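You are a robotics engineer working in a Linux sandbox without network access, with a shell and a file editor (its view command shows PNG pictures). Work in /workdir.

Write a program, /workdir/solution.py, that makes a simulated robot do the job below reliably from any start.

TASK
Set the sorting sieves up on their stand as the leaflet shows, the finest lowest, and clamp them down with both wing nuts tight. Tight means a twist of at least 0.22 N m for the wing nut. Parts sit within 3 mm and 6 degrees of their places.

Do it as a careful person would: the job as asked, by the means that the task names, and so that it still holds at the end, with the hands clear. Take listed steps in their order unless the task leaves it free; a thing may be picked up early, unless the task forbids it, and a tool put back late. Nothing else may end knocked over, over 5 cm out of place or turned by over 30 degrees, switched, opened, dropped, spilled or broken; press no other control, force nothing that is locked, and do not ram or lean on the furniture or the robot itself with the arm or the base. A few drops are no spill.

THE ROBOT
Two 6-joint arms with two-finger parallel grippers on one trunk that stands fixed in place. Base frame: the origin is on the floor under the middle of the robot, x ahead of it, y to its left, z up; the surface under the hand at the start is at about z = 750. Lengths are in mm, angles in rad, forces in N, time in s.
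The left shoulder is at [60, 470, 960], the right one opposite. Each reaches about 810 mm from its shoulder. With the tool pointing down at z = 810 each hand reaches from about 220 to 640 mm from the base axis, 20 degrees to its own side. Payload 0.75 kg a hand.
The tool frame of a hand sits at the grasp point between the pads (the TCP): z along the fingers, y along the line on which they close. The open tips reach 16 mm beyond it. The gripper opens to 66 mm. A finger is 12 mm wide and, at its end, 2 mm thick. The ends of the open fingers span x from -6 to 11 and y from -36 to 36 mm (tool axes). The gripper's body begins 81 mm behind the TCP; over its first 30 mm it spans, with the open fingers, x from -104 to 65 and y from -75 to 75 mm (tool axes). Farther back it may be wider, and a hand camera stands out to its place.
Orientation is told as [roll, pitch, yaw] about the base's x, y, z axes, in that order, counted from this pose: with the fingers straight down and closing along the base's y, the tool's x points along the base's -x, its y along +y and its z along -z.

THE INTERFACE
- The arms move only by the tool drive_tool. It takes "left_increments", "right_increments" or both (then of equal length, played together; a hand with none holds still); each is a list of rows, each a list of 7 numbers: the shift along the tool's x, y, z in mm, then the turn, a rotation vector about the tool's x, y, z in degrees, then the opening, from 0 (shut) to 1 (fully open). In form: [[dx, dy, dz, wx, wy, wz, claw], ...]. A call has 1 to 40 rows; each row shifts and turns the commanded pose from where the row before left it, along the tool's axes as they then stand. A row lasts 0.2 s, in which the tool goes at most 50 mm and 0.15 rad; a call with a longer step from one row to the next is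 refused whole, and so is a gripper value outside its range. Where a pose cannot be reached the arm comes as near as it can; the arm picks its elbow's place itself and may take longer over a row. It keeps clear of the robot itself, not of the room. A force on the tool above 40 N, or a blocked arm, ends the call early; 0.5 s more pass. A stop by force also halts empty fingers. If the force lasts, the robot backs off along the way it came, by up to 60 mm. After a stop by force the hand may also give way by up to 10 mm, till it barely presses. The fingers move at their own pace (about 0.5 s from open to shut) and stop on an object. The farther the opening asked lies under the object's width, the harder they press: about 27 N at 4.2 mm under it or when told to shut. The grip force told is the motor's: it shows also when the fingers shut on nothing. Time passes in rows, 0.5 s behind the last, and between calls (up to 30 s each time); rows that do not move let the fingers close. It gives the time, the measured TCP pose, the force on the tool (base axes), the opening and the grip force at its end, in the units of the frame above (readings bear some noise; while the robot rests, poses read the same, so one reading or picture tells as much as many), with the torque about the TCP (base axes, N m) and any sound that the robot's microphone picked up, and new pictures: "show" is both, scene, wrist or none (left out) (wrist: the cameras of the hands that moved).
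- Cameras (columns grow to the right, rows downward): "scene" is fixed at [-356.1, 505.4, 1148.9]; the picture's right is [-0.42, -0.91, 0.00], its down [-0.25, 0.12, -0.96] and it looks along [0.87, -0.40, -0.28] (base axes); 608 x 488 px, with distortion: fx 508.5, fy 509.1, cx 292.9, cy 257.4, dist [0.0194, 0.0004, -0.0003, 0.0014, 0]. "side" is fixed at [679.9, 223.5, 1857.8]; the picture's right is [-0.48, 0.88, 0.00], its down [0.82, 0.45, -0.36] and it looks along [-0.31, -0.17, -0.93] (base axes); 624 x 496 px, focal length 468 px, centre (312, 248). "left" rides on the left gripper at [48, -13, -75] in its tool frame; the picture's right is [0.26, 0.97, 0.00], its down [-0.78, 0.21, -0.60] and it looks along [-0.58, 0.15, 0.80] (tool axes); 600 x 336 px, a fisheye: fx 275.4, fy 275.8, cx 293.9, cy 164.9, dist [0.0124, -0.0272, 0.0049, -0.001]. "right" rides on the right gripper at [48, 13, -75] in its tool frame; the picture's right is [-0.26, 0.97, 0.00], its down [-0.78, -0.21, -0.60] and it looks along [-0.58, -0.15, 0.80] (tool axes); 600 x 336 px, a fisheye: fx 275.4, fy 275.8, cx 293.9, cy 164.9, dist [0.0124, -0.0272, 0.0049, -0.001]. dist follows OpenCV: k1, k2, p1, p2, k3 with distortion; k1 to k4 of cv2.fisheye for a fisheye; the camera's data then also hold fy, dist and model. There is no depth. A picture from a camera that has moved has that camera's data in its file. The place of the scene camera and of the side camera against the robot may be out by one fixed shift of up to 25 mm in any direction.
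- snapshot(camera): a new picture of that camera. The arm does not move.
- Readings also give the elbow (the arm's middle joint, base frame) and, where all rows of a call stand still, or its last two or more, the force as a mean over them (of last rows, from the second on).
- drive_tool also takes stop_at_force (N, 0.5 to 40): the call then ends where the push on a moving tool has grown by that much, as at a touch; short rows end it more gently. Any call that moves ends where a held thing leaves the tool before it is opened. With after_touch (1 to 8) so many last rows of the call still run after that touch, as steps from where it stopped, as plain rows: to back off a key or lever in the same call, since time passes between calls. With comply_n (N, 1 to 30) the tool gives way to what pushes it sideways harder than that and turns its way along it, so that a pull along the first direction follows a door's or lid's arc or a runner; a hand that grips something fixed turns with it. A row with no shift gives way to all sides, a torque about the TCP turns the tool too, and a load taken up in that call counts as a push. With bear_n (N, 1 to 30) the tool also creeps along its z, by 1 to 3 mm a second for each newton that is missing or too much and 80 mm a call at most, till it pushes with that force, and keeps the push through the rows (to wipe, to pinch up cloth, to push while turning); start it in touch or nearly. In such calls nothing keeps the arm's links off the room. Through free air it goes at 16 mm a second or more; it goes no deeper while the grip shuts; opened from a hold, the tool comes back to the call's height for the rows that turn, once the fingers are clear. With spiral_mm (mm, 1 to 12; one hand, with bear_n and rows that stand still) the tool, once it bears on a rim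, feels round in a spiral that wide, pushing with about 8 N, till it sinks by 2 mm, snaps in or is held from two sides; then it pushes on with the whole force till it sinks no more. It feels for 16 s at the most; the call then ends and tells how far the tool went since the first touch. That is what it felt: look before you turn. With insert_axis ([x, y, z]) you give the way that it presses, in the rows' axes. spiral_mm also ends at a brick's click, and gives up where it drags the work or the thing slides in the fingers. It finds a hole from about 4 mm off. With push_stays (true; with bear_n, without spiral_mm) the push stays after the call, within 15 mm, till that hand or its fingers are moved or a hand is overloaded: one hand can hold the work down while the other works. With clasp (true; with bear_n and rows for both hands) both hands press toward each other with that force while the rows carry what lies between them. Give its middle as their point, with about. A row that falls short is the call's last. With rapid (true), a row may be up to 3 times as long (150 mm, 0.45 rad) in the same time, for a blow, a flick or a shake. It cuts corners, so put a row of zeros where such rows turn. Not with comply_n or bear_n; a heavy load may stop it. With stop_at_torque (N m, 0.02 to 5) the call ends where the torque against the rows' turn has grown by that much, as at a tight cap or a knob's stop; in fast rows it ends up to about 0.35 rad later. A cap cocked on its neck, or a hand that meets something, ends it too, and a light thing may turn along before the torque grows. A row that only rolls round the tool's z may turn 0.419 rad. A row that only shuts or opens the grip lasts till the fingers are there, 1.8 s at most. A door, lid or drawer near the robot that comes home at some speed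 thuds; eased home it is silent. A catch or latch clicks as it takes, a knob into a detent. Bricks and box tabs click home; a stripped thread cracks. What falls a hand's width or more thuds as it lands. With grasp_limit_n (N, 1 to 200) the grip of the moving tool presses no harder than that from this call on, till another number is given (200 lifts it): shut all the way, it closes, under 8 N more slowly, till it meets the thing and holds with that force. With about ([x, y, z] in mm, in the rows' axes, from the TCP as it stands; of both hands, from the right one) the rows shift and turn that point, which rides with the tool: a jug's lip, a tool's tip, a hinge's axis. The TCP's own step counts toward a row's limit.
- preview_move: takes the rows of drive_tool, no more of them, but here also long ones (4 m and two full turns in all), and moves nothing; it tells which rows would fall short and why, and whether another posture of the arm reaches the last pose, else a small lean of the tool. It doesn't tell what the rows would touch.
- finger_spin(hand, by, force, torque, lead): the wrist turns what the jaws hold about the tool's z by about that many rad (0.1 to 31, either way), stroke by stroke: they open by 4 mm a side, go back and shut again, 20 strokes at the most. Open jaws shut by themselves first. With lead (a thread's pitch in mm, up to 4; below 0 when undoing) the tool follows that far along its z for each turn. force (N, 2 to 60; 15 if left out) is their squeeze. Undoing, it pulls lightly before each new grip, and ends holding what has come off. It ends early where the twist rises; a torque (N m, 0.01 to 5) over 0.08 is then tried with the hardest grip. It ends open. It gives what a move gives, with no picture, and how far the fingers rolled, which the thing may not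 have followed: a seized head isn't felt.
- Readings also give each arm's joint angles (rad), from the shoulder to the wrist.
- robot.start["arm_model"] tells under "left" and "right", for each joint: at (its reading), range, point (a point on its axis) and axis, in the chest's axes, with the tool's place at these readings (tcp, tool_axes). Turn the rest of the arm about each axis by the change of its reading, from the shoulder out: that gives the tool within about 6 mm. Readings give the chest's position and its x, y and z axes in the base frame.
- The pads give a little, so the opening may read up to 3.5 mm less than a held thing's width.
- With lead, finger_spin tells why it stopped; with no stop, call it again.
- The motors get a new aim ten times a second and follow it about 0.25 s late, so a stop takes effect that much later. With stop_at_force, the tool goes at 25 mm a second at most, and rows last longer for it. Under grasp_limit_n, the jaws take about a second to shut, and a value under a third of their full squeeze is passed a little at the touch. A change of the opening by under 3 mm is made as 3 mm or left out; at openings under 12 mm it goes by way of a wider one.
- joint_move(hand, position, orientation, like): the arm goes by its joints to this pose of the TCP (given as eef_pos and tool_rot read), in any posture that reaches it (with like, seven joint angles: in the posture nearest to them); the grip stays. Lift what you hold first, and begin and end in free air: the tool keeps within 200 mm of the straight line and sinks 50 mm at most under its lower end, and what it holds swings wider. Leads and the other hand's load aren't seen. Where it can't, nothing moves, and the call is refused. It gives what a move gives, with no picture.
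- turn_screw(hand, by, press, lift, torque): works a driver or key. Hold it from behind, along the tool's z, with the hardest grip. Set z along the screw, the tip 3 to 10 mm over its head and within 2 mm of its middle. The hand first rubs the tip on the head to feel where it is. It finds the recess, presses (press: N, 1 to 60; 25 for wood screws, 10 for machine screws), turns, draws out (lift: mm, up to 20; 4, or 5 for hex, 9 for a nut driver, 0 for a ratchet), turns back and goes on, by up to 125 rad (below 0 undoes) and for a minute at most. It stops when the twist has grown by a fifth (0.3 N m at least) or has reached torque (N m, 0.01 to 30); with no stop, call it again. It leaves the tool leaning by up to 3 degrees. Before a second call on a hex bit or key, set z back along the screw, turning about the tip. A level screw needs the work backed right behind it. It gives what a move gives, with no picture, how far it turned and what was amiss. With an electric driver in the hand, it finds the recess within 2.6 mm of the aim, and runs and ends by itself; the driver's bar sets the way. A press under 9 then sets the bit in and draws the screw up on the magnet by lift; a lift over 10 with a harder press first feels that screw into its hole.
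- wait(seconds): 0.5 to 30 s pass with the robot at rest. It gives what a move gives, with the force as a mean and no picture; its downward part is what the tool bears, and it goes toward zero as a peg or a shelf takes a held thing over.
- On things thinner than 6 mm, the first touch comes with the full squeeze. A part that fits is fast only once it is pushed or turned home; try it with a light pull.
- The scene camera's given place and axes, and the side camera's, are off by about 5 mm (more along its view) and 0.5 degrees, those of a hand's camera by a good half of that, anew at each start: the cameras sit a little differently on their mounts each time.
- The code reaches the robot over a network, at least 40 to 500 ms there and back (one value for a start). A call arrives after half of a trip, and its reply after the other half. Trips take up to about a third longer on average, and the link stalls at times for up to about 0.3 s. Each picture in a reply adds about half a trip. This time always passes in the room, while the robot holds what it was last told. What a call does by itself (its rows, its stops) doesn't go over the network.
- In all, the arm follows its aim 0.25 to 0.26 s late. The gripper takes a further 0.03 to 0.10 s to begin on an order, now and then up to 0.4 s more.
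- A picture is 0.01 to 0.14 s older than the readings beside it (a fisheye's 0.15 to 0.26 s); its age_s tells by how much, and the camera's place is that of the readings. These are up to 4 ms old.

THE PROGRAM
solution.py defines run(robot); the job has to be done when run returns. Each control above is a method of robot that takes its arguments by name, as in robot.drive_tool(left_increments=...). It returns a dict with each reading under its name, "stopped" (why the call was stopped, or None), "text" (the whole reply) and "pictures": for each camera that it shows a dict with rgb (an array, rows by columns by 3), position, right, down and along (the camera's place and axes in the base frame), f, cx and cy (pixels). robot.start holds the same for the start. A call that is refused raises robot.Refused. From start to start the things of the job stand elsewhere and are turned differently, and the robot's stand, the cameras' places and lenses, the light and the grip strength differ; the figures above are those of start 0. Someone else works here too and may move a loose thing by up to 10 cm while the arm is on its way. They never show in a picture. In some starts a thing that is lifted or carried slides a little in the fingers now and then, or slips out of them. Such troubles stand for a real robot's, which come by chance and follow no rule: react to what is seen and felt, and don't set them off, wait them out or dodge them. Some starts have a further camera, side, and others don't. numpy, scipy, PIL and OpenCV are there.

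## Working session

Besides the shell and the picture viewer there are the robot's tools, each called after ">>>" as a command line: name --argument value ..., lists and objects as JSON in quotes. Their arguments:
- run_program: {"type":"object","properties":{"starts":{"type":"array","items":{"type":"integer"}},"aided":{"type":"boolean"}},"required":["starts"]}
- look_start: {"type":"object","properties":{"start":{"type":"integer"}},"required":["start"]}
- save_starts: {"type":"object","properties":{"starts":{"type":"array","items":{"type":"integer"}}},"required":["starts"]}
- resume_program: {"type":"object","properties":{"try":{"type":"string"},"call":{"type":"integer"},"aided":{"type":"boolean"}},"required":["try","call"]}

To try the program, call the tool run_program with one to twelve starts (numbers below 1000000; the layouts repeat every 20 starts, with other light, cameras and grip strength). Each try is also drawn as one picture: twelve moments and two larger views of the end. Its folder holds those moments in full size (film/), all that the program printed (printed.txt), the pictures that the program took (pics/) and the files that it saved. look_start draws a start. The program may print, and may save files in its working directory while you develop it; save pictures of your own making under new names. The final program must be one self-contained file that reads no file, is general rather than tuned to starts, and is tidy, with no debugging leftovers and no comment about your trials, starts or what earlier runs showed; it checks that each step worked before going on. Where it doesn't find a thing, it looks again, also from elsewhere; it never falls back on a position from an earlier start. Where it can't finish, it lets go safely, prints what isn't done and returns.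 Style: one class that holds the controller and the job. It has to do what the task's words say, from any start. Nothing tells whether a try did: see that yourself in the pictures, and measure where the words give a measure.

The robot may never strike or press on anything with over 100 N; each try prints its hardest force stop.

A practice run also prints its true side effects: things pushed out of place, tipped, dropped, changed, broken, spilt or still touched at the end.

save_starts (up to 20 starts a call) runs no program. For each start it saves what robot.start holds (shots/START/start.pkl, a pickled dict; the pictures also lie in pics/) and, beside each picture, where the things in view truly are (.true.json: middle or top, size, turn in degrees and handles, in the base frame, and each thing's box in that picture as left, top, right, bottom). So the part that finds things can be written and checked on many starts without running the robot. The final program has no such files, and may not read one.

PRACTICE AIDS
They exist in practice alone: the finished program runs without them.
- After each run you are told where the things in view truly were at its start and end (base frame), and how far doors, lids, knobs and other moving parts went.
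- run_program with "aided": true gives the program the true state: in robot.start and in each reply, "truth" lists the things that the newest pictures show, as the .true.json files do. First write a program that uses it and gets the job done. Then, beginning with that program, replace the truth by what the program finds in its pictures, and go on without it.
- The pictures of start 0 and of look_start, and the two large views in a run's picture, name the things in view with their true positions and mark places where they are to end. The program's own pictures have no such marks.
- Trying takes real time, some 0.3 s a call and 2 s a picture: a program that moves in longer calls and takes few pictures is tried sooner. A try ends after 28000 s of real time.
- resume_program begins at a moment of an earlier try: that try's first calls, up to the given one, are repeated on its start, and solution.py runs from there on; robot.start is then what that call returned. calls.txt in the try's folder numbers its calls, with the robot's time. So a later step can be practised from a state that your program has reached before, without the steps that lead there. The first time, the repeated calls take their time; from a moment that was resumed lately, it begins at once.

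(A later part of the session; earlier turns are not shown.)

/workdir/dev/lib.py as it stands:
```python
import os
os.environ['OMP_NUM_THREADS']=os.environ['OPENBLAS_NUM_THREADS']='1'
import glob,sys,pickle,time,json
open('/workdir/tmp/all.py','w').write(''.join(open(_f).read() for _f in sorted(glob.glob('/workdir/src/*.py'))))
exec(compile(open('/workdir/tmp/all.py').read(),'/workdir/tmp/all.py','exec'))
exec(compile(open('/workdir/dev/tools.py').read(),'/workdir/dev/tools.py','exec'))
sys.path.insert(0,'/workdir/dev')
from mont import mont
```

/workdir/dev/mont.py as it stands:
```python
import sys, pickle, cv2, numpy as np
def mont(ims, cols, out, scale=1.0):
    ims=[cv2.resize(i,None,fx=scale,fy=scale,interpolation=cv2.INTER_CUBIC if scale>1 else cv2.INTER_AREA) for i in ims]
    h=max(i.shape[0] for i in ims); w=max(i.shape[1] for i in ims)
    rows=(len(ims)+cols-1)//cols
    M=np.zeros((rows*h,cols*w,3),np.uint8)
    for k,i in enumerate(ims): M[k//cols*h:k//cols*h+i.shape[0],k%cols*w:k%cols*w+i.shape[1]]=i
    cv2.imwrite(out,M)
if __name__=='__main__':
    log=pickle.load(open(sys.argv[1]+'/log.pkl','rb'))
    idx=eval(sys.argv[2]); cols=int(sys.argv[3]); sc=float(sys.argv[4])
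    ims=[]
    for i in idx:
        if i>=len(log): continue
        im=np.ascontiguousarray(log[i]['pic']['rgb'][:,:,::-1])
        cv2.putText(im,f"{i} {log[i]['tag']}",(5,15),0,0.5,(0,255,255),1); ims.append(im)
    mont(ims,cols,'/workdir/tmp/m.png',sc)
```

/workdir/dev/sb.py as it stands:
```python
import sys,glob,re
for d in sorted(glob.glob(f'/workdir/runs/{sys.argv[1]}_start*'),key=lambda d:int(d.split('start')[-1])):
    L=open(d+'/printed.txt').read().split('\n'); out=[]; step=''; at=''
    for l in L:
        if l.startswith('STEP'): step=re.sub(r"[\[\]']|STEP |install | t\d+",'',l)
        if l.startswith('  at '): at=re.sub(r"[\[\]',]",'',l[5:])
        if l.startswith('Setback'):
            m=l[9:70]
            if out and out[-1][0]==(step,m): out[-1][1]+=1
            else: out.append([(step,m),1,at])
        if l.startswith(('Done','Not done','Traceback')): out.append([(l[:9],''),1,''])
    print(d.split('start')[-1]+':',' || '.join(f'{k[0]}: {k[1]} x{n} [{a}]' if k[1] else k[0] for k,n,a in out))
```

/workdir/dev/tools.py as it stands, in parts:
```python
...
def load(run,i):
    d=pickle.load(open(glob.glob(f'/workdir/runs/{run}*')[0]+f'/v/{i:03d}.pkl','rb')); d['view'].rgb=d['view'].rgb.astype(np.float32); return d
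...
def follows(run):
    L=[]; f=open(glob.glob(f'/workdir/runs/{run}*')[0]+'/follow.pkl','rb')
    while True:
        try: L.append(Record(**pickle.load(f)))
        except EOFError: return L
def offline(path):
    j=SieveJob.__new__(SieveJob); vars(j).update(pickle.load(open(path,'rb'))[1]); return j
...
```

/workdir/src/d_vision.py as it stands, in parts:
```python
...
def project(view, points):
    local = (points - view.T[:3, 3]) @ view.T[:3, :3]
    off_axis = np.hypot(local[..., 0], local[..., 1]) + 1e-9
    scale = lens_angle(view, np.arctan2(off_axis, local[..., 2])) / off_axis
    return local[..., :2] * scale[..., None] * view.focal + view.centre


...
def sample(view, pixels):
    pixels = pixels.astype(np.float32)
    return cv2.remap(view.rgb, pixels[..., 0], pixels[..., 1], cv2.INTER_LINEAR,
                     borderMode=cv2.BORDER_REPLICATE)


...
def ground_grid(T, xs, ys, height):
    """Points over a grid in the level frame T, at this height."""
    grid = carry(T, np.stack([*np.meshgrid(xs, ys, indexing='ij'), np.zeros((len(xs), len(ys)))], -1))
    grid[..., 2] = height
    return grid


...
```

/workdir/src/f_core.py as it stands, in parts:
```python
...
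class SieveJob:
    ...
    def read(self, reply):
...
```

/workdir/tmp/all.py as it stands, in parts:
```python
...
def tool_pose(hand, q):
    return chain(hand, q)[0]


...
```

>>> run_program --starts '[64,67,57,74,76,81,65,66,62,70,88,73]' --aided true

```text
start 64: the program ran to its end; ended at 1914 s after 947 calls; force stops 0; side effects: none; picture: runs/035_start64/film.png
truly, at the start (base frame, mm): catch pan middle [580.0, -225.0, 776.0], turned -90.0 degrees; fine sieve middle [447.0, 160.0, 776.0], turned -83.0 degrees; medium sieve middle [425.0, -114.0, 776.0], turned 18.0 degrees; coarse sieve middle [580.0, 285.0, 776.0], turned -15.0 degrees; sieve lid middle [469.0, 314.0, 774.0], turned 28.0 degrees; clamp yoke middle [460.0, 30.0, 764.0], turned -90.0 degrees; wing nut middle [639.0, 202.0, 766.0], turned 57.0 degrees; wing nut middle [498.0, -92.0, 766.0], turned -98.0 degrees; sieve board middle [525.0, 30.0, 754.0], turned -90.0 degrees; sieve stand middle [575.0, 30.0, 838.0], turned -90.0 degrees
truly, at the end (base frame, mm): catch pan middle [558.0, 31.0, 789.0], turned -46.0 degrees; fine sieve middle [558.0, 31.0, 817.0], turned 8.0 degrees; medium sieve middle [559.0, 31.0, 845.0], turned 79.0 degrees; coarse sieve middle [560.0, 31.0, 873.0], turned 16.0 degrees; sieve lid middle [559.0, 31.0, 899.0], turned 121.0 degrees; clamp yoke middle [558.0, 31.0, 899.0], turned -88.0 degrees; wing nut middle [555.0, 90.0, 913.0], turned 0.0 degrees; wing nut middle [559.0, -26.0, 913.0], turned 120.0 degrees; sieve leaflet middle [665.0, -440.0, 883.0], turned -165.0 degrees; cord lock barrel middle [636.0, 402.0, 758.0], turned -149.0 degrees; tall cupboard left door middle [258.0, -751.0, 956.0], turned to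 0.0 degrees (shut 0.0, open 100.0); cord lock barrel middle [676.0, 401.0, 758.0], turned 106.0 degrees; cord lock barrel middle [683.0, 331.0, 758.0], turned 144.0 degrees; sieve stand middle [557.0, 32.0, 838.0], turned -88.0 degrees; sieve board middle [542.0, 31.0, 754.0], turned -90.0 degrees
truly, parts that move: tall cupboard left door turns from 0 (shut) to 100 (open) degrees: 0 at the start, 0 to 0 on the way, 0 at the end

start 67: the program ran to its end; ended at 1741 s after 899 calls; force stops 0; side effects: none; picture: runs/035_start67/film.png
truly, at the start (base frame, mm): catch pan middle [530.0, -325.0, 776.0], turned -90.0 degrees; fine sieve middle [361.0, 103.0, 776.0], turned 23.0 degrees; medium sieve middle [403.0, -228.0, 776.0], turned 103.0 degrees; coarse sieve middle [545.0, 140.0, 776.0], turned -117.0 degrees; sieve lid middle [408.0, 254.0, 774.0], turned -60.0 degrees; clamp yoke middle [368.0, -37.0, 764.0], turned 95.0 degrees; wing nut middle [552.0, -234.0, 766.0], turned 87.0 degrees; wing nut middle [443.0, -80.0, 766.0], turned -31.0 degrees; sieve board middle [475.0, -70.0, 754.0], turned -90.0 degrees; sieve stand middle [525.0, -70.0, 838.0], turned -90.0 degrees; sieve leaflet middle [630.0, -539.0, 883.0], turned -165.0 degrees
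truly, at the end (base frame, mm): catch pan middle [504.0, -71.0, 789.0], turned -46.0 degrees; fine sieve middle [504.0, -72.0, 817.0], turned -22.0 degrees; medium sieve middle [505.0, -73.0, 845.0], turned -2.0 degrees; coarse sieve middle [505.0, -73.0, 873.0], turned -87.0 degrees; sieve lid middle [505.0, -73.0, 899.0], turned 165.0 degrees; clamp yoke middle [504.0, -73.0, 899.0], turned 90.0 degrees; wing nut middle [504.0, -130.0, 913.0], turned 6.0 degrees; wing nut middle [503.0, -14.0, 913.0], turned 111.0 degrees; cord lock barrel middle [586.0, 302.0, 758.0], turned -149.0 degrees; sieve stand middle [504.0, -72.0, 838.0], turned -90.0 degrees; sieve board middle [482.0, -71.0, 754.0], turned -90.0 degrees; cord lock barrel middle [626.0, 301.0, 758.0], turned 106.0 degrees; cord lock plunger middle [623.0, 285.0, 754.0], turned -53.0 degrees; cord lock plunger middle [628.0, 261.0, 754.0], turned -29.0 degrees; sieve leaflet middle [630.0, -539.0, 883.0], turned -165.0 degrees; cord lock barrel middle [643.0, 282.0, 758.0], turned -18.0 degrees

start 57: the program ran to its end; ended at 2159 s after 892 calls; force stops 0; side effects: none; picture: runs/035_start57/film.png
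truly, at the start (base frame, mm): catch pan middle [480.0, -325.0, 776.0], turned -90.0 degrees; fine sieve middle [449.0, 80.0, 776.0], turned 84.0 degrees; medium sieve middle [386.0, -255.0, 776.0], turned -4.0 degrees; coarse sieve middle [500.0, 187.0, 776.0], turned 168.0 degrees; sieve lid middle [346.0, 223.0, 774.0], turned 25.0 degrees; clamp yoke middle [360.0, -70.0, 764.0], turned -90.0 degrees; wing nut middle [498.0, -196.0, 766.0], turned -68.0 degrees; wing nut middle [332.0, -351.0, 766.0], turned 155.0 degrees; sieve board middle [425.0, -70.0, 754.0], turned -90.0 degrees; sieve stand middle [475.0, -70.0, 838.0], turned -90.0 degrees; sieve leaflet middle [565.0, -540.0, 883.0], turned -165.0 degrees; cord lock plunger middle [577.0, 12.0, 754.0], turned -98.0 degrees; cord lock plunger middle [585.0, -4.0, 754.0], turned -74.0 degrees; cord lock barrel middle [595.0, 11.0, 758.0], turned 119.0 degrees; cord lock barrel middle [602.0, 37.0, 758.0], turned -33.0 degrees; cord lock plunger middle [594.0, 108.0, 754.0], turned 66.0 degrees
truly, at the end (base frame, mm): catch pan middle [456.0, -72.0, 789.0], turned -153.0 degrees; fine sieve middle [456.0, -73.0, 817.0], turned 43.0 degrees; medium sieve middle [457.0, -74.0, 845.0], turned 157.0 degrees; coarse sieve middle [457.0, -74.0, 873.0], turned 59.0 degrees; sieve lid middle [456.0, -73.0, 899.0], turned -83.0 degrees; clamp yoke middle [456.0, -73.0, 899.0], turned -93.0 degrees; wing nut middle [452.0, -131.0, 913.0], turned 117.0 degrees; wing nut middle [459.0, -15.0, 913.0], turned -68.0 degrees; cord lock barrel middle [536.0, 302.0, 758.0], turned -149.0 degrees; cord lock barrel middle [576.0, 301.0, 758.0], turned 106.0 degrees; cord lock plunger middle [573.0, 285.0, 754.0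], turned -53.0 degrees; sieve leaflet middle [565.0, -540.0, 883.0], turned -165.0 degrees; cord lock plunger middle [578.0, 261.0, 754.0], turned -29.0 degrees; sieve stand middle [455.0, -73.0, 838.0], turned -93.0 degrees; cord lock barrel middle [593.0, 282.0, 758.0], turned -18.0 degrees; sieve board middle [431.0, -69.0, 754.0], turned -90.0 degrees

start 74: the program ran to its end; ended at 1976 s after 966 calls; force stops 0; side effects: none; picture: runs/035_start74/film.png
truly, at the start (base frame, mm): catch pan middle [553.0, -173.0, 776.0], turned -95.0 degrees; fine sieve middle [440.0, 160.0, 776.0], turned -90.0 degrees; medium sieve middle [442.0, -144.0, 776.0], turned 176.0 degrees; coarse sieve middle [602.0, 283.0, 776.0], turned 20.0 degrees; sieve lid middle [457.0, 383.0, 770.0], turned -55.0 degrees; clamp yoke middle [442.0, 35.0, 764.0], turned -123.0 degrees; wing nut middle [586.0, 156.0, 766.0], turned 96.0 degrees; wing nut middle [400.0, -224.0, 758.0], turned -60.0 degrees; sieve board middle [525.0, 30.0, 754.0], turned -90.0 degrees; sieve stand middle [575.0, 30.0, 838.0], turned -90.0 degrees; cord lock plunger middle [678.0, 282.0, 754.0], turned 30.0 degrees; cord lock barrel middle [636.0, 402.0, 758.0], turned -149.0 degrees; cord lock plunger middle [685.0, 264.0, 754.0], turned 94.0 degrees; cord lock plunger middle [684.0, 300.0, 754.0], turned 64.0 degrees; cord lock plunger middle [692.0, 224.0, 754.0], turned -69.0 degrees; cord lock barrel middle [683.0, 331.0, 758.0], turned 144.0 degrees
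truly, at the end (base frame, mm): catch pan middle [555.0, 32.0, 789.0], turned -37.0 degrees; fine sieve middle [555.0, 32.0, 817.0], turned 2.0 degrees; medium sieve middle [556.0, 31.0, 845.0], turned 99.0 degrees; coarse sieve middle [555.0, 31.0, 873.0], turned 28.0 degrees; sieve lid middle [554.0, 31.0, 899.0], turned -161.0 degrees; clamp yoke middle [554.0, 32.0, 899.0], turned -92.0 degrees; wing nut middle [556.0, 90.0, 913.0], turned -9.0 degrees; wing nut middle [552.0, -26.0, 913.0], turned 137.0 degrees; sieve leaflet middle [665.0, -440.0, 883.0], turned -165.0 degrees; cord lock barrel middle [636.0, 402.0, 758.0], turned -149.0 degrees; tall cupboard left door middle [258.0, -751.0, 956.0], turned to 0.0 degrees (shut 0.0, open 100.0); cord lock barrel middle [676.0, 401.0, 758.0], turned 106.0 degrees; cord lock barrel middle [683.0, 331.0, 758.0], turned 144.0 degrees; sieve board middle [535.0, 30.0, 754.0], turned -90.0 degrees; sieve stand middle [554.0, 32.0, 838.0], turned -92.0 degrees
truly, parts that move: tall cupboard left door turns from 0 (shut) to 100 (open) degrees: 0 at the start, 0 to 0 on the way, 0 at the end

start 76: the program ran to its end; ended at 1929 s after 940 calls; force stops 0; side effects: none; picture: runs/035_start76/film.png
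truly, at the start (base frame, mm): catch pan middle [580.0, -375.0, 776.0], turned -90.0 degrees; fine sieve middle [532.0, 32.0, 776.0], turned 4.0 degrees; medium sieve middle [536.0, -274.0, 776.0], turned 71.0 degrees; coarse sieve middle [434.0, 8.0, 776.0], turned 8.0 degrees; sieve lid middle [414.0, 179.0, 774.0], turned -22.0 degrees; clamp yoke middle [428.0, -144.0, 764.0], turned -88.0 degrees; wing nut middle [390.0, -422.0, 759.0], turned 106.0 degrees; wing nut middle [425.0, -300.0, 766.0], turned -129.0 degrees; sieve board middle [525.0, -120.0, 754.0], turned -90.0 degrees; sieve stand middle [575.0, -120.0, 838.0], turned -90.0 degrees; cord lock barrel middle [695.0, -39.0, 758.0], turned 119.0 degrees; cord lock barrel middle [636.0, 252.0, 758.0], turned -149.0 degrees; cord lock barrel middle [702.0, -13.0, 758.0], turned -33.0 degrees; cord lock barrel middle [706.0, 47.0, 758.0], turned 106.0 degrees; cord lock barrel middle [683.0, 181.0, 758.0], turned 144.0 degrees; cord lock barrel middle [712.0, 75.0, 758.0], turned 134.0 degrees
truly, at the end (base frame, mm): catch pan middle [551.0, -120.0, 789.0], turned -35.0 degrees; fine sieve middle [552.0, -121.0, 817.0], turned -33.0 degrees; medium sieve middle [553.0, -121.0, 845.0], turned 16.0 degrees; coarse sieve middle [553.0, -121.0, 873.0], turned -19.0 degrees; sieve lid middle [552.0, -122.0, 899.0], turned -17.0 degrees; clamp yoke middle [551.0, -120.0, 899.0], turned -84.0 degrees; wing nut middle [544.0, -62.0, 913.0], turned -27.0 degrees; wing nut middle [557.0, -177.0, 913.0], turned 60.0 degrees; sieve board middle [529.0, -116.0, 754.0], turned -90.0 degrees; sieve stand middle [550.0, -120.0, 838.0], turned -84.0 degrees; cord lock barrel middle [636.0, 252.0, 758.0], turned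 -149.0 degrees; cord lock barrel middle [676.0, 251.0, 758.0], turned 106.0 degrees

start 81: the program ran to its end; ended at 1702 s after 883 calls; force stops 0; side effects: none; picture: runs/035_start81/film.png
truly, at the start (base frame, mm): catch pan middle [580.0, -175.0, 776.0], turned -90.0 degrees; fine sieve middle [450.0, 280.0, 776.0], turned -71.0 degrees; medium sieve middle [524.0, -58.0, 776.0], turned -3.0 degrees; coarse sieve middle [608.0, 324.0, 776.0], turned 85.0 degrees; sieve lid middle [458.0, 407.0, 773.0], turned -145.0 degrees; clamp yoke middle [464.0, 124.0, 764.0], turned -72.0 degrees; wing nut middle [454.0, -89.0, 766.0], turned 120.0 degrees; wing nut middle [422.0, -148.0, 766.0], turned -145.0 degrees; sieve board middle [525.0, 80.0, 754.0], turned -90.0 degrees; sieve stand middle [575.0, 80.0, 838.0], turned -90.0 degrees; sieve leaflet middle [665.0, -390.0, 883.0], turned -165.0 degrees
truly, at the end (base frame, mm): catch pan middle [557.0, 83.0, 789.0], turned -56.0 degrees; fine sieve middle [558.0, 83.0, 817.0], turned -129.0 degrees; medium sieve middle [558.0, 83.0, 845.0], turned 43.0 degrees; coarse sieve middle [558.0, 83.0, 873.0], turned 99.0 degrees; sieve lid middle [557.0, 83.0, 899.0], turned 83.0 degrees; clamp yoke middle [557.0, 84.0, 899.0], turned -89.0 degrees; wing nut middle [555.0, 141.0, 913.0], turned -71.0 degrees; wing nut middle [558.0, 25.0, 913.0], turned 134.0 degrees; tall cupboard left door middle [258.0, -701.0, 956.0], turned to 0.0 degrees (shut 0.0, open 100.0); sieve leaflet middle [665.0, -390.0, 883.0], turned -165.0 degrees; sieve board middle [533.0, 81.0, 754.0], turned -90.0 degrees; sieve stand middle [557.0, 83.0, 838.0], turned -89.0 degrees; cord lock barrel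 middle [636.0, 452.0, 758.0], turned -149.0 degrees; cord lock barrel middle [683.0, 381.0, 758.0], turned 144.0 degrees; cord lock barrel middle [676.0, 451.0, 758.0], turned 106.0 degrees
truly, parts that move: tall cupboard left door turns from 0 (shut) to 100 (open) degrees: 0 at the start, 0 to 0 on the way, 0 at the end

start 65: the program ran to its end; ended at 1713 s after 881 calls; force stops 0; side effects: none; picture: runs/035_start65/film.png
truly, at the start (base frame, mm): catch pan middle [475.0, -261.0, 776.0], turned 177.0 degrees; fine sieve middle [320.0, 109.0, 776.0], turned -121.0 degrees; medium sieve middle [357.0, -227.0, 776.0], turned -134.0 degrees; coarse sieve middle [480.0, 185.0, 776.0], turned -15.0 degrees; sieve lid middle [345.0, 233.0, 774.0], turned -117.0 degrees; clamp yoke middle [360.0, -70.0, 764.0], turned -90.0 degrees; wing nut middle [488.0, 82.0, 766.0], turned -126.0 degrees; wing nut middle [384.0, -349.0, 766.0], turned -84.0 degrees; sieve board middle [425.0, -70.0, 754.0], turned -90.0 degrees; sieve stand middle [475.0, -70.0, 838.0], turned -90.0 degrees; cord lock barrel middle [606.0, 97.0, 758.0], turned 106.0 degrees; cord lock barrel middle [602.0, 37.0, 758.0], turned -33.0 degrees; cord lock barrel middle [595.0, 11.0, 758.0], turned 119.0 degrees; cord lock barrel middle [612.0, 125.0, 758.0], turned 134.0 degrees; cord lock barrel middle [583.0, 231.0, 758.0], turned 144.0 degrees; cord lock barrel middle [617.0, 78.0, 758.0], turned 81.0 degrees
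truly, at the end (base frame, mm): catch pan middle [456.0, -71.0, 789.0], turned 129.0 degrees; fine sieve middle [457.0, -72.0, 817.0], turned 149.0 degrees; medium sieve middle [457.0, -72.0, 845.0], turned 43.0 degrees; coarse sieve middle [458.0, -73.0, 873.0], turned -126.0 degrees; sieve lid middle [457.0, -73.0, 899.0], turned 137.0 degrees; clamp yoke middle [456.0, -72.0, 899.0], turned -92.0 degrees; wing nut middle [457.0, -14.0, 913.0], turned -68.0 degrees; wing nut middle [454.0, -130.0, 913.0], turned -28.0 degrees; cord lock barrel middle [536.0, 302.0, 758.0], turned -149.0 degrees; sieve leaflet middle [565.0, -540.0, 883.0], turned -165.0 degrees; cord lock barrel middle [576.0, 301.0, 758.0], turned 106.0 degrees; cord lock barrel middle [593.0, 282.0, 758.0], turned -18.0 degrees; sieve stand middle [456.0, -72.0, 838.0], turned -92.0 degrees; sieve board middle [429.0, -71.0, 754.0], turned -90.0 degrees; cord lock barrel middle [583.0, 231.0, 758.0], turned 144.0 degrees; cord lock barrel middle [613.0, 269.0, 758.0], turned -20.0 degrees

start 66: the program ran to its end; ended at 623 s after 251 calls; force stops 0; side effects: none; picture: runs/035_start66/film.png
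truly, at the start (base frame, mm): catch pan middle [530.0, -325.0, 776.0], turned -90.0 degrees; fine sieve middle [425.0, 75.0, 776.0], turned -65.0 degrees; medium sieve middle [377.0, -214.0, 776.0], turned -139.0 degrees; coarse sieve middle [549.0, 153.0, 776.0], turned 87.0 degrees; sieve lid middle [459.0, 350.0, 765.0], turned 12.0 degrees; clamp yoke middle [410.0, -70.0, 764.0], turned -90.0 degrees; wing nut middle [455.0, -318.0, 766.0], turned 104.0 degrees; wing nut middle [380.0, -323.0, 766.0], turned -114.0 degrees; sieve board middle [475.0, -70.0, 754.0], turned -90.0 degrees; sieve stand middle [525.0, -70.0, 838.0], turned -90.0 degrees; cord lock plunger middle [634.0, 92.0, 754.0], turned -132.0 degrees; cord lock plunger middle [636.0, 46.0, 754.0], turned 163.0 degrees; cord lock barrel middle [645.0, 11.0, 758.0], turned 119.0 degrees; cord lock barrel middle [652.0, 37.0, 758.0], turned -33.0 degrees; cord lock barrel middle [656.0, 97.0, 758.0], turned 106.0 degrees; cord lock barrel middle [665.0, 58.0, 758.0], turned 82.0 degrees
truly, at the end (base frame, mm): catch pan middle [526.0, -70.0, 789.0], turned -62.0 degrees; fine sieve middle [526.0, -70.0, 817.0], turned -106.0 degrees; medium sieve middle [526.0, -71.0, 845.0], turned -35.0 degrees; coarse sieve middle [526.0, -71.0, 873.0], turned 117.0 degrees; sieve lid middle [543.0, 381.0, 765.0], turned 11.0 degrees; clamp yoke middle [410.0, -70.0, 764.0], turned -90.0 degrees; wing nut middle [455.0, -316.0, 766.0], turned 104.0 degrees; wing nut middle [381.0, -321.0, 766.0], turned -114.0 degrees; cord lock barrel middle [586.0, 302.0, 758.0], turned -149.0 degrees; sieve leaflet middle [600.0, -548.0, 883.0], turned -165.0 degrees; sieve board middle [475.0, -70.0, 754.0],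 turned -90.0 degrees; cord lock barrel middle [626.0, 301.0, 758.0], turned 106.0 degrees; sieve stand middle [525.0, -70.0, 838.0], turned -90.0 degrees; cord lock barrel middle [643.0, 282.0, 758.0], turned -18.0 degrees; cord lock barrel middle [633.0, 231.0, 758.0], turned 144.0 degrees; cord lock barrel middle [654.0, 233.0, 758.0], turned -47.0 degrees

start 62: the program ran to its end; ended at 1483 s after 754 calls; force stops 0; side effects: none; picture: runs/035_start62/film.png
truly, at the start (base frame, mm): catch pan middle [480.0, -275.0, 776.0], turned -90.0 degrees; fine sieve middle [327.0, 209.0, 776.0], turned 41.0 degrees; medium sieve middle [303.0, -253.0, 775.0], turned 99.0 degrees; coarse sieve middle [488.0, 184.0, 776.0], turned -44.0 degrees; sieve lid middle [311.0, 321.0, 771.0], turned 7.0 degrees; clamp yoke middle [341.0, -19.0, 764.0], turned -132.0 degrees; wing nut middle [498.0, -176.0, 766.0], turned 37.0 degrees; wing nut middle [405.0, -264.0, 766.0], turned 65.0 degrees; sieve board middle [425.0, -20.0, 754.0], turned -90.0 degrees; sieve stand middle [475.0, -20.0, 838.0], turned -90.0 degrees; cord lock barrel middle [595.0, 61.0, 758.0], turned 119.0 degrees; cord lock barrel middle [602.0, 87.0, 758.0], turned -33.0 degrees
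truly, at the end (base frame, mm): catch pan middle [475.0, -19.0, 789.0], turned -49.0 degrees; fine sieve middle [475.0, -18.0, 817.0], turned -45.0 degrees; medium sieve middle [475.0, -19.0, 845.0], turned -82.0 degrees; coarse sieve middle [475.0, -20.0, 873.0], turned -14.0 degrees; sieve lid middle [475.0, -19.0, 899.0], turned -172.0 degrees; clamp yoke middle [474.0, -18.0, 899.0], turned -90.0 degrees; wing nut middle [474.0, -77.0, 913.0], turned 74.0 degrees; wing nut middle [474.0, 39.0, 913.0], turned -56.0 degrees; cord lock barrel middle [536.0, 352.0, 758.0], turned -149.0 degrees; sieve leaflet middle [565.0, -490.0, 883.0], turned -165.0 degrees; cord lock plunger middle [573.0, 335.0, 754.0], turned -53.0 degrees; cord lock barrel middle [576.0, 351.0, 758.0], turned 106.0 degrees; cord lock plunger middle [578.0, 311.0, 754.0], turned -29.0 degrees; cord lock barrel middle [583.0, 281.0, 758.0], turned 144.0 degrees; cord lock plunger middle [585.0, 301.0, 754.0], turned -143.0 degrees; cord lock barrel middle [593.0, 332.0, 758.0], turned -18.0 degrees

start 70: the program ran to its end; ended at 1857 s after 925 calls; force stops 0; side effects: none; picture: runs/035_start70/film.png
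truly, at the start (base frame, mm): catch pan middle [530.0, -225.0, 776.0], turned -90.0 degrees; fine sieve middle [352.0, 247.0, 775.0], turned 62.0 degrees; medium sieve middle [395.0, -135.0, 776.0], turned -109.0 degrees; coarse sieve middle [467.0, 284.0, 776.0], turned 7.0 degrees; sieve lid middle [353.0, 361.0, 772.0], turned -107.0 degrees; clamp yoke middle [410.0, 30.0, 764.0], turned -90.0 degrees; wing nut middle [518.0, 193.0, 766.0], turned -25.0 degrees; wing nut middle [386.0, -216.0, 766.0], turned 61.0 degrees; sieve board middle [475.0, 30.0, 754.0], turned -90.0 degrees; sieve stand middle [525.0, 30.0, 838.0], turned -90.0 degrees; cord lock plunger middle [635.0, 125.0, 754.0], turned -100.0 degrees; cord lock plunger middle [635.0, 96.0, 754.0], turned -74.0 degrees; cord lock barrel middle [645.0, 111.0, 758.0], turned 119.0 degrees; cord lock barrel middle [652.0, 137.0, 758.0], turned -33.0 degrees; cord lock barrel middle [656.0, 197.0, 758.0], turned 106.0 degrees; cord lock barrel middle [662.0, 225.0, 758.0], turned 134.0 degrees
truly, at the end (base frame, mm): catch pan middle [506.0, 30.0, 789.0], turned -37.0 degrees; fine sieve middle [507.0, 30.0, 817.0], turned -116.0 degrees; medium sieve middle [507.0, 29.0, 845.0], turned -49.0 degrees; coarse sieve middle [507.0, 29.0, 873.0], turned 69.0 degrees; sieve lid middle [506.0, 29.0, 899.0], turned 79.0 degrees; clamp yoke middle [506.0, 30.0, 899.0], turned -89.0 degrees; wing nut middle [505.0, 88.0, 913.0], turned -20.0 degrees; wing nut middle [507.0, -28.0, 913.0], turned -53.0 degrees; sieve leaflet middle [615.0, -440.0, 883.0], turned -165.0 degrees; cord lock barrel middle [586.0, 402.0, 758.0], turned -149.0 degrees; cord lock barrel middle [626.0, 401.0, 758.0], turned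 106.0 degrees; cord lock barrel middle [633.0, 331.0, 758.0], turned 144.0 degrees; cord lock barrel middle [643.0, 382.0, 758.0], turned -18.0 degrees; cord lock barrel middle [654.0, 333.0, 758.0], turned -47.0 degrees; cord lock barrel middle [656.0, 312.0, 758.0], turned -149.0 degrees; sieve board middle [480.0, 29.0, 754.0], turned -90.0 degrees

start 88: the program ran to its end; ended at 49 s after 39 calls; force stops 0; side effects: none; picture: runs/035_start88/film.png
truly, at the start (base frame, mm): catch pan middle [580.0, -275.0, 776.0], turned -90.0 degrees; fine sieve middle [475.0, 125.0, 776.0], turned -65.0 degrees; medium sieve middle [475.0, -170.0, 776.0], turned -40.0 degrees; coarse sieve middle [590.0, 228.0, 776.0], turned 5.0 degrees; sieve lid middle [474.0, 267.0, 774.0], turned 85.0 degrees; clamp yoke middle [460.0, -20.0, 764.0], turned -90.0 degrees; wing nut middle [515.0, -279.0, 766.0], turned -81.0 degrees; wing nut middle [440.0, -300.0, 766.0], turned -81.0 degrees; sieve leaflet middle [665.0, -490.0, 883.0], turned -165.0 degrees; sieve board middle [525.0, -20.0, 754.0], turned -90.0 degrees; sieve stand middle [575.0, -20.0, 838.0], turned -90.0 degrees
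truly, at the end (base frame, mm): catch pan middle [580.0, -275.0, 776.0], turned -90.0 degrees; fine sieve middle [475.0, 125.0, 776.0], turned -65.0 degrees; medium sieve middle [475.0, -170.0, 776.0], turned -40.0 degrees; coarse sieve middle [590.0, 228.0, 776.0], turned 5.0 degrees; sieve lid middle [474.0, 267.0, 774.0], turned 85.0 degrees; clamp yoke middle [460.0, -20.0, 764.0], turned -90.0 degrees; wing nut middle [515.0, -279.0, 766.0], turned -81.0 degrees; wing nut middle [440.0, -300.0, 766.0], turned -81.0 degrees; cord lock barrel middle [636.0, 352.0, 758.0], turned -149.0 degrees; sieve leaflet middle [665.0, -490.0, 883.0], turned -165.0 degrees; cord lock plunger middle [673.0, 335.0, 754.0], turned -53.0 degrees; cord lock barrel middle [676.0, 351.0, 758.0], turned 106.0 degrees; cord lock plunger middle [678.0, 311.0, 754.0], turned -29.0 degrees; cord lock barrel middle [683.0, 281.0, 758.0], turned 144.0 degrees; cord lock plunger middle [685.0, 301.0, 754.0], turned -143.0 degrees; cord lock barrel middle [693.0, 332.0, 758.0], turned -18.0 degrees

start 73: the program ran to its end; ended at 1377 s after 731 calls; force stops 0; side effects: none; picture: runs/035_start73/film.png
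truly, at the start (base frame, mm): catch pan middle [430.0, -375.0, 776.0], turned -90.0 degrees; fine sieve middle [300.0, 34.0, 776.0], turned 176.0 degrees; medium sieve middle [325.0, -270.0, 776.0], turned -40.0 degrees; coarse sieve middle [430.0, 135.0, 776.0], turned -15.0 degrees; sieve lid middle [315.0, 205.0, 773.0], turned -175.0 degrees; clamp yoke middle [310.0, -120.0, 764.0], turned -90.0 degrees; wing nut middle [435.0, -260.0, 768.0], turned -90.0 degrees; wing nut middle [280.0, -399.0, 766.0], turned 74.0 degrees; sieve stand middle [425.0, -120.0, 838.0], turned -90.0 degrees; sieve board middle [375.0, -120.0, 754.0], turned -90.0 degrees; cord lock plunger middle [533.0, 21.0, 754.0], turned 10.0 degrees; cord lock plunger middle [527.0, -38.0, 754.0], turned -98.0 degrees; cord lock plunger middle [536.0, -4.0, 754.0], turned 163.0 degrees; cord lock plunger middle [534.0, 42.0, 754.0], turned -132.0 degrees; cord lock plunger middle [535.0, -25.0, 754.0], turned -100.0 degrees; cord lock plunger middle [548.0, 12.0, 754.0], turned 68.0 degrees
truly, at the end (base frame, mm): catch pan middle [424.0, -118.0, 789.0], turned -134.0 degrees; fine sieve middle [424.0, -118.0, 817.0], turned 101.0 degrees; medium sieve middle [425.0, -119.0, 845.0], turned 156.0 degrees; coarse sieve middle [425.0, -120.0, 873.0], turned -90.0 degrees; sieve lid middle [425.0, -119.0, 899.0], turned 22.0 degrees; clamp yoke middle [425.0, -118.0, 899.0], turned 90.0 degrees; wing nut middle [424.0, -176.0, 913.0], turned -52.0 degrees; wing nut middle [424.0, -60.0, 913.0], turned 164.0 degrees; cord lock barrel middle [486.0, 252.0, 758.0], turned -149.0 degrees; sieve board middle [374.0, -119.0, 754.0], turned -90.0 degrees; sieve stand middle [424.0, -118.0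, 838.0], turned -90.0 degrees; cord lock barrel middle [526.0, 251.0, 758.0], turned 106.0 degrees; cord lock plunger middle [523.0, 235.0, 754.0], turned -53.0 degrees; small spring middle [551.0, 335.0, 757.0], turned -158.0 degrees; cord lock plunger middle [528.0, 211.0, 754.0], turned -29.0 degrees; cord lock barrel middle [543.0, 232.0, 758.0], turned -18.0 degrees
```

```bash
cd /workdir; cp -r src tmp/src_035; python3 dev/sb.py 035 | sed 's/ || /\n      /g; s/install <genexpr> advance//g; s/follow follow play play//g' | cut -c1-170; head -20 runs/035_start88/printed.txt | cut -c1-200; grep -h SOUND runs/035_*/printed.txt | sort | uniq -c | head
```

```text
57: coarse sieve: the coarse sieve is no longer where it was. x1 [ pick pick confirm confirm c115 t272]
      Done: the
62: Done: the
64: sieve lid: the left arm was stopped: stopped in row 4 (left hand): the h x1 [ pick pick glide  c152 t265]
      wing nut: the left arm was stopped: stopped in row 20 (left hand): the  x1 [ set_down set_down travel  c284 t553]
      wing nut: the right arm was stopped: stopped in row 4 (right hand): the x1 [ pick pick glide  c399 t806]
      Done: the
65: coarse sieve: the coarse sieve is no longer where it was. x1 [ pick pick confirm confirm c116 t226]
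      Done: the
66: sieve lid: the sieve lid is no longer where it was. x1 [ pick pick confirm confirm c149 t281]
      sieve lid: no way to take the sieve lid. x5 [ relay_move c169 t329]
      Not done:
67: Done: the
70: catch pan: the catch pan is no longer where it was. x1 [ pick pick confirm confirm c31 t91]
      sieve lid: the sieve lid does not sit in its place. x1 [ accept accept c208 t423]
      Done: the
73: Done: the
74: wing nut: the right hand has no hold of the wing nut. x1 [ pick pick check_grip c371 t775]
      Done: the
76: catch pan: the catch pan is no longer where it was. x1 [ pick pick confirm confirm c30 t88]
      wing nut: the wing nut does not go into its place. x1 [ insert c407 t814]
      Done: the
81: catch pan: the catch pan is no longer where it was. x1 [ pick pick confirm confirm c48 t114]
      wing nut: the wing nut has not stayed where it was put. x1 [ c291 t540]
      Done: the
88: first_survey : the right arm does not reach that far. x1 []
      first_survey : the left arm does not reach that far. x5 []
      Not done:
CHECKPOINT 0 0
STEP first_survey [] t0
Setback: the right arm does not reach that far.
Setback: the left arm does not reach that far.
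Setback: the left arm does not reach that far.
Setback: the left arm does not reach that far.
Setback: the left arm does not reach that far.
Setback: the left arm does not reach that far.
CHECKPOINT 37 37
STEP put_stand_back [] t40
CHECKPOINT 37 37
STEP stand_back [] t40
Not done: the catch pan is not on the stand, the fine sieve is not on the stand, the medium sieve is not on the stand, the coarse sieve is not on the stand, the sieve lid is not on the stand, the clam
END 39 49.4
                                                                                                                                                                                                        
```

```bash
cd /workdir; cat > tmp/t1.py <<'E'
exec(open('/workdir/dev/lib.py').read())
for f in follows('035_start88')[:14]: print(f.who,f.hand,round(f.t),f.q0,f.path[-1],tool_pose(f.hand,f.path[-1])[:3,3].round(),round(min(map(joint_room,f.path)),2))
j=offline('/workdir/runs/035_start88/ck_37.pkl'); print(j.board.T[:3,3])
ims=[cv2.imread(f) for f in sorted(glob.glob('/workdir/runs/035_start88/pics/*.png')) if 'left' in f or 'right' in f]; print(len(ims)); mont(ims[2:4]+ims[-2:],2,'/workdir/tmp/m.png')
E
python3 tmp/t1.py; grep -A9 "lid is no longer" runs/035_start66/printed.txt | cut -c1-200; grep -m1 "    sieve lid" runs/035_start66/printed.txt
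```

```text
glide left 4 [-1.08  0.49  0.88 -0.    1.79 -1.08] [-0.89  0.18  1.39 -0.11  1.67 -1.16] [ 290.  150. 1050.] 0.32
glide right 7 [0.48 0.22 1.5  0.   1.44 0.48] [0.89 0.18 1.39 0.11 1.67 1.16] [ 290. -150. 1050.] 0.43
travel left 12 [-0.89  0.17  1.39 -0.11  1.67 -1.16] [ 0.37  0.58  1.09 -0.38  1.42 -0.72] [575. 590. 965.] 0.44
glide left 19 [ 0.37  0.58  1.09 -0.38  1.43 -0.72] [-0.86  0.21  1.34 -0.11  1.68 -1.13] [ 305.  150. 1050.] 0.42
glide right 20 [0.89 0.18 1.38 0.11 1.67 1.16] [0.86 0.21 1.34 0.11 1.68 1.13] [ 305. -150. 1050.] 0.42
glide left 24 [-0.86  0.22  1.33 -0.11  1.69 -1.13] [-0.84  0.25  1.29 -0.1   1.7  -1.11] [ 320.  150. 1050.] 0.4
glide right 25 [0.86 0.21 1.34 0.11 1.69 1.13] [0.84 0.25 1.29 0.1  1.7  1.11] [ 320. -150. 1050.] 0.4
glide left 29 [-0.84  0.24  1.29 -0.11  1.7  -1.11] [-0.81  0.28  1.23 -0.1   1.72 -1.08] [ 335.  150. 1050.] 0.38
glide right 30 [0.84 0.25 1.29 0.11 1.7  1.11] [0.81 0.28 1.23 0.1  1.72 1.08] [ 335. -150. 1050.] 0.38
glide left 34 [-0.82  0.28  1.24 -0.1   1.72 -1.08] [-0.79  0.32  1.17 -0.1   1.74 -1.06] [ 350.  150. 1050.] 0.36
glide right 35 [0.81 0.28 1.24 0.11 1.72 1.08] [0.79 0.32 1.17 0.1  1.74 1.06] [ 350. -150. 1050.] 0.36
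glide left 39 [-0.79  0.33  1.17 -0.1   1.75 -1.06] [-0.77  0.37  1.11 -0.1   1.77 -1.04] [ 365.  150. 1050.] 0.33
glide right 40 [0.79 0.32 1.17 0.1  1.75 1.06] [0.77 0.37 1.11 0.1  1.77 1.04] [ 365. -150. 1050.] 0.33
travel left 45 [-0.76  0.37  1.11 -0.1   1.77 -1.04] [-0.49 -0.19  1.98 -0.    1.35  0.01] [ 320.  330. 1000.] 0.33
[ 960. 1210.  759.]
14
Setback: the sieve lid is no longer where it was.
STOCK #59-68 c169 t329 0.97/132 0.96/124 0.75/684 0.76/670 0.77/680 0.80/673 0.80/334 0.83/343 0.76/645 0.79/587 board [475.2 -71.4] [([475, -70, 754], -90, 0, [750, 759])]
    stand [525.7 -71.4 759. ] 0.0 0.75/3467 [([525, -70, 838], -90, 0, [759, 917])]
    clamp yoke [410.3 -71.4 758.3] 0.0 0.83/1235 [([410, -70, 764], -90, 0, [759, 769])]
    sieve lid [543.1 380.9 750.3] 0.1 0.85/794 [([543, 381, 765], 11, 0, [750, 781])]
    spots [array([ 385., -325.]), array([ 453., -313.]), array([307., 425.]), array([307., -75.])] [([455, -316, 766], 104, 90, [754, 779]), ([381, -321, 766], -114, 90, [754, 779])]
  at ['install', '<genexpr>', 'advance', 'relay_move'] c169 t329
CHECKPOINT 169_fail 169
Setback: no way to take the sieve lid.
STOCK #69-78 c189 t396 0.85/358 0.81/358 0.79/637 0.81/614 0.79/521 0.81/635 0.87/327 0.93/264 0.78/823 0.78/817 board [475.2 -71.4] [([475, -70, 754], -90, 0, [750, 759])]
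    sieve lid [459.9 349.3 750.3] 0.1 0.87/828 [([459, 350, 765], 12, 0, [750, 780])]
```

View /workdir/tmp/m.png

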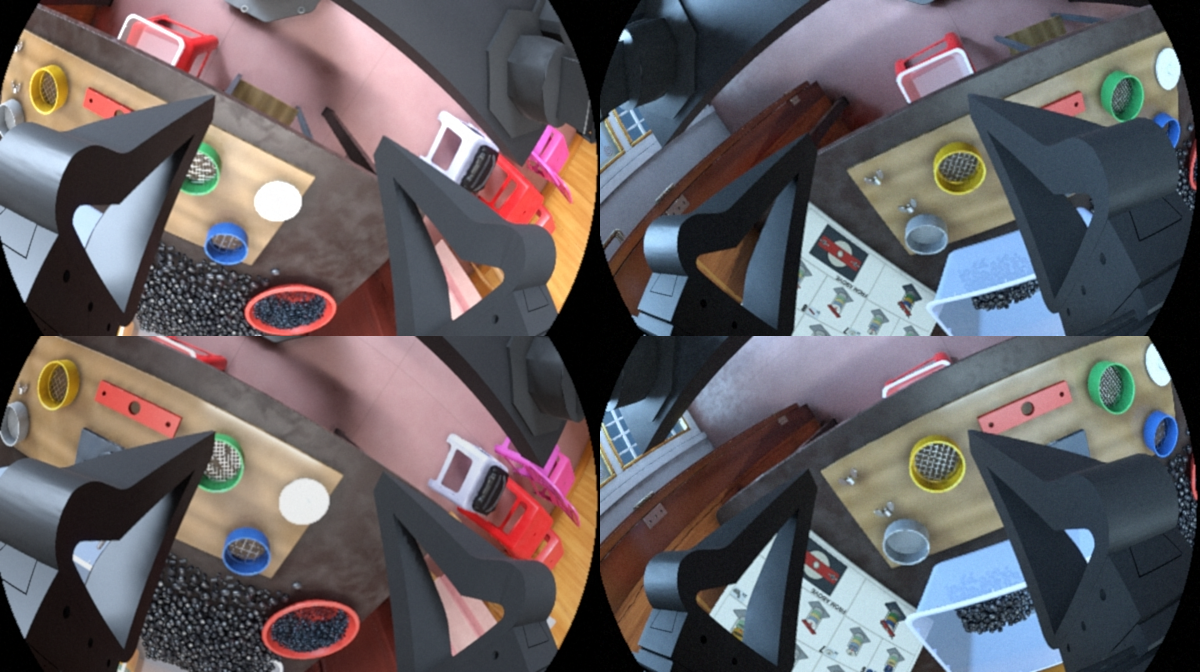

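```bash
cd /workdir; cat > tmp/t1.py <<'E'
exec(open('/workdir/dev/lib.py').read())
ims=[]
for s,i in ((66,63),(66,65),(66,67),(66,61)):
    d=load(f'035_start{s}',i); v=d['view']; B=d['things'][0].T
    for z in (750,):
        g=ground_grid(B,np.arange(380,-200,-2),np.arange(700,100,-2),z); im=np.ascontiguousarray(np.clip(sample(v,project(v,g)),0,255).astype(np.uint8)[:,:,::-1])
        for x in range(-100,400,100): cv2.line(im,(0,(380-x)//2),(300,(380-x)//2),(0,255,255),1); cv2.putText(im,str(x),(0,(380-x)//2-2),0,0.4,(0,255,0),1)
        for y in range(200,700,100): cv2.line(im,((700-y)//2,0),((700-y)//2,290),(0,255,255),1); cv2.putText(im,str(y),((700-y)//2,12),0,0.4,(0,255,0),1)
        ims.append(cv2.resize(im,None,fx=1.6,fy=1.6))
mont(ims,2,'/workdir/tmp/m.png')
E
python3 tmp/t1.py; ls runs/035_start66/pics | head -14; ls runs/03[2-4]_start*/pics/*left.png | grep -c "/00[1-9]"; sed -n '/^def tint/,/^def lens_angle/p' src/d_vision.py; grep -n "USUAL_WOOD =" -B1 -A8 src/d_vision.py
```

```text
000_left.json
000_left.png
000_right.json
000_right.png
000_scene.json
000_scene.png
000_side.json
000_side.png
006_left.json
006_left.png
007_right.json
007_right.png
011_left.json
011_left.png
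34
def tint(rgb, wood):
    """Two chroma values and the brightness of colours, all as logarithms relative to the wood."""
    rel = np.log(rgb + 10.0) - np.log(wood + 10.0)
    return np.stack([rel[..., 0] - rel[..., 1], rel[..., 2] - rel[..., 1]], -1), rel.mean(-1)


def looks_like(paint, rgb, wood):
    a, b, width, (dark, bright) = (np.array(v) for v in PAINTS[paint])
    chroma, light = tint(rgb, wood)
    along = np.clip((chroma - a) @ (b - a) / ((b - a) @ (b - a)), 0, 1)
    off = np.linalg.norm(chroma - a - along[..., None] * (b - a), axis=-1) / width
    if paint == 'slate':
        off *= np.clip(2.0 + 2.5 * light, 0, 1)
    return np.exp(-0.5 * (off ** 2 + ((light - np.clip(light, dark, bright)) / 0.15) ** 2))


def lens_angle(view, angle):
16-STRONG_PAINTS = ('wood', 'slate', 'green', 'yellow', 'blue', 'red')
17:USUAL_WOOD = np.array([160.0, 128.0, 95.0])
18-EDGE_GAMMA = 1.6
19-
20-
21-def new_view(shot, T, wood):
22-    return Record(rgb=np.asarray(shot['rgb'], np.float32), focal=np.array([shot['f'], shot['fy']]),
23-                  centre=np.array([shot['cx'], shot['cy']]), dist=np.array(shot['dist']), T=T, wood=wood, hands=[])
24-
25-
```

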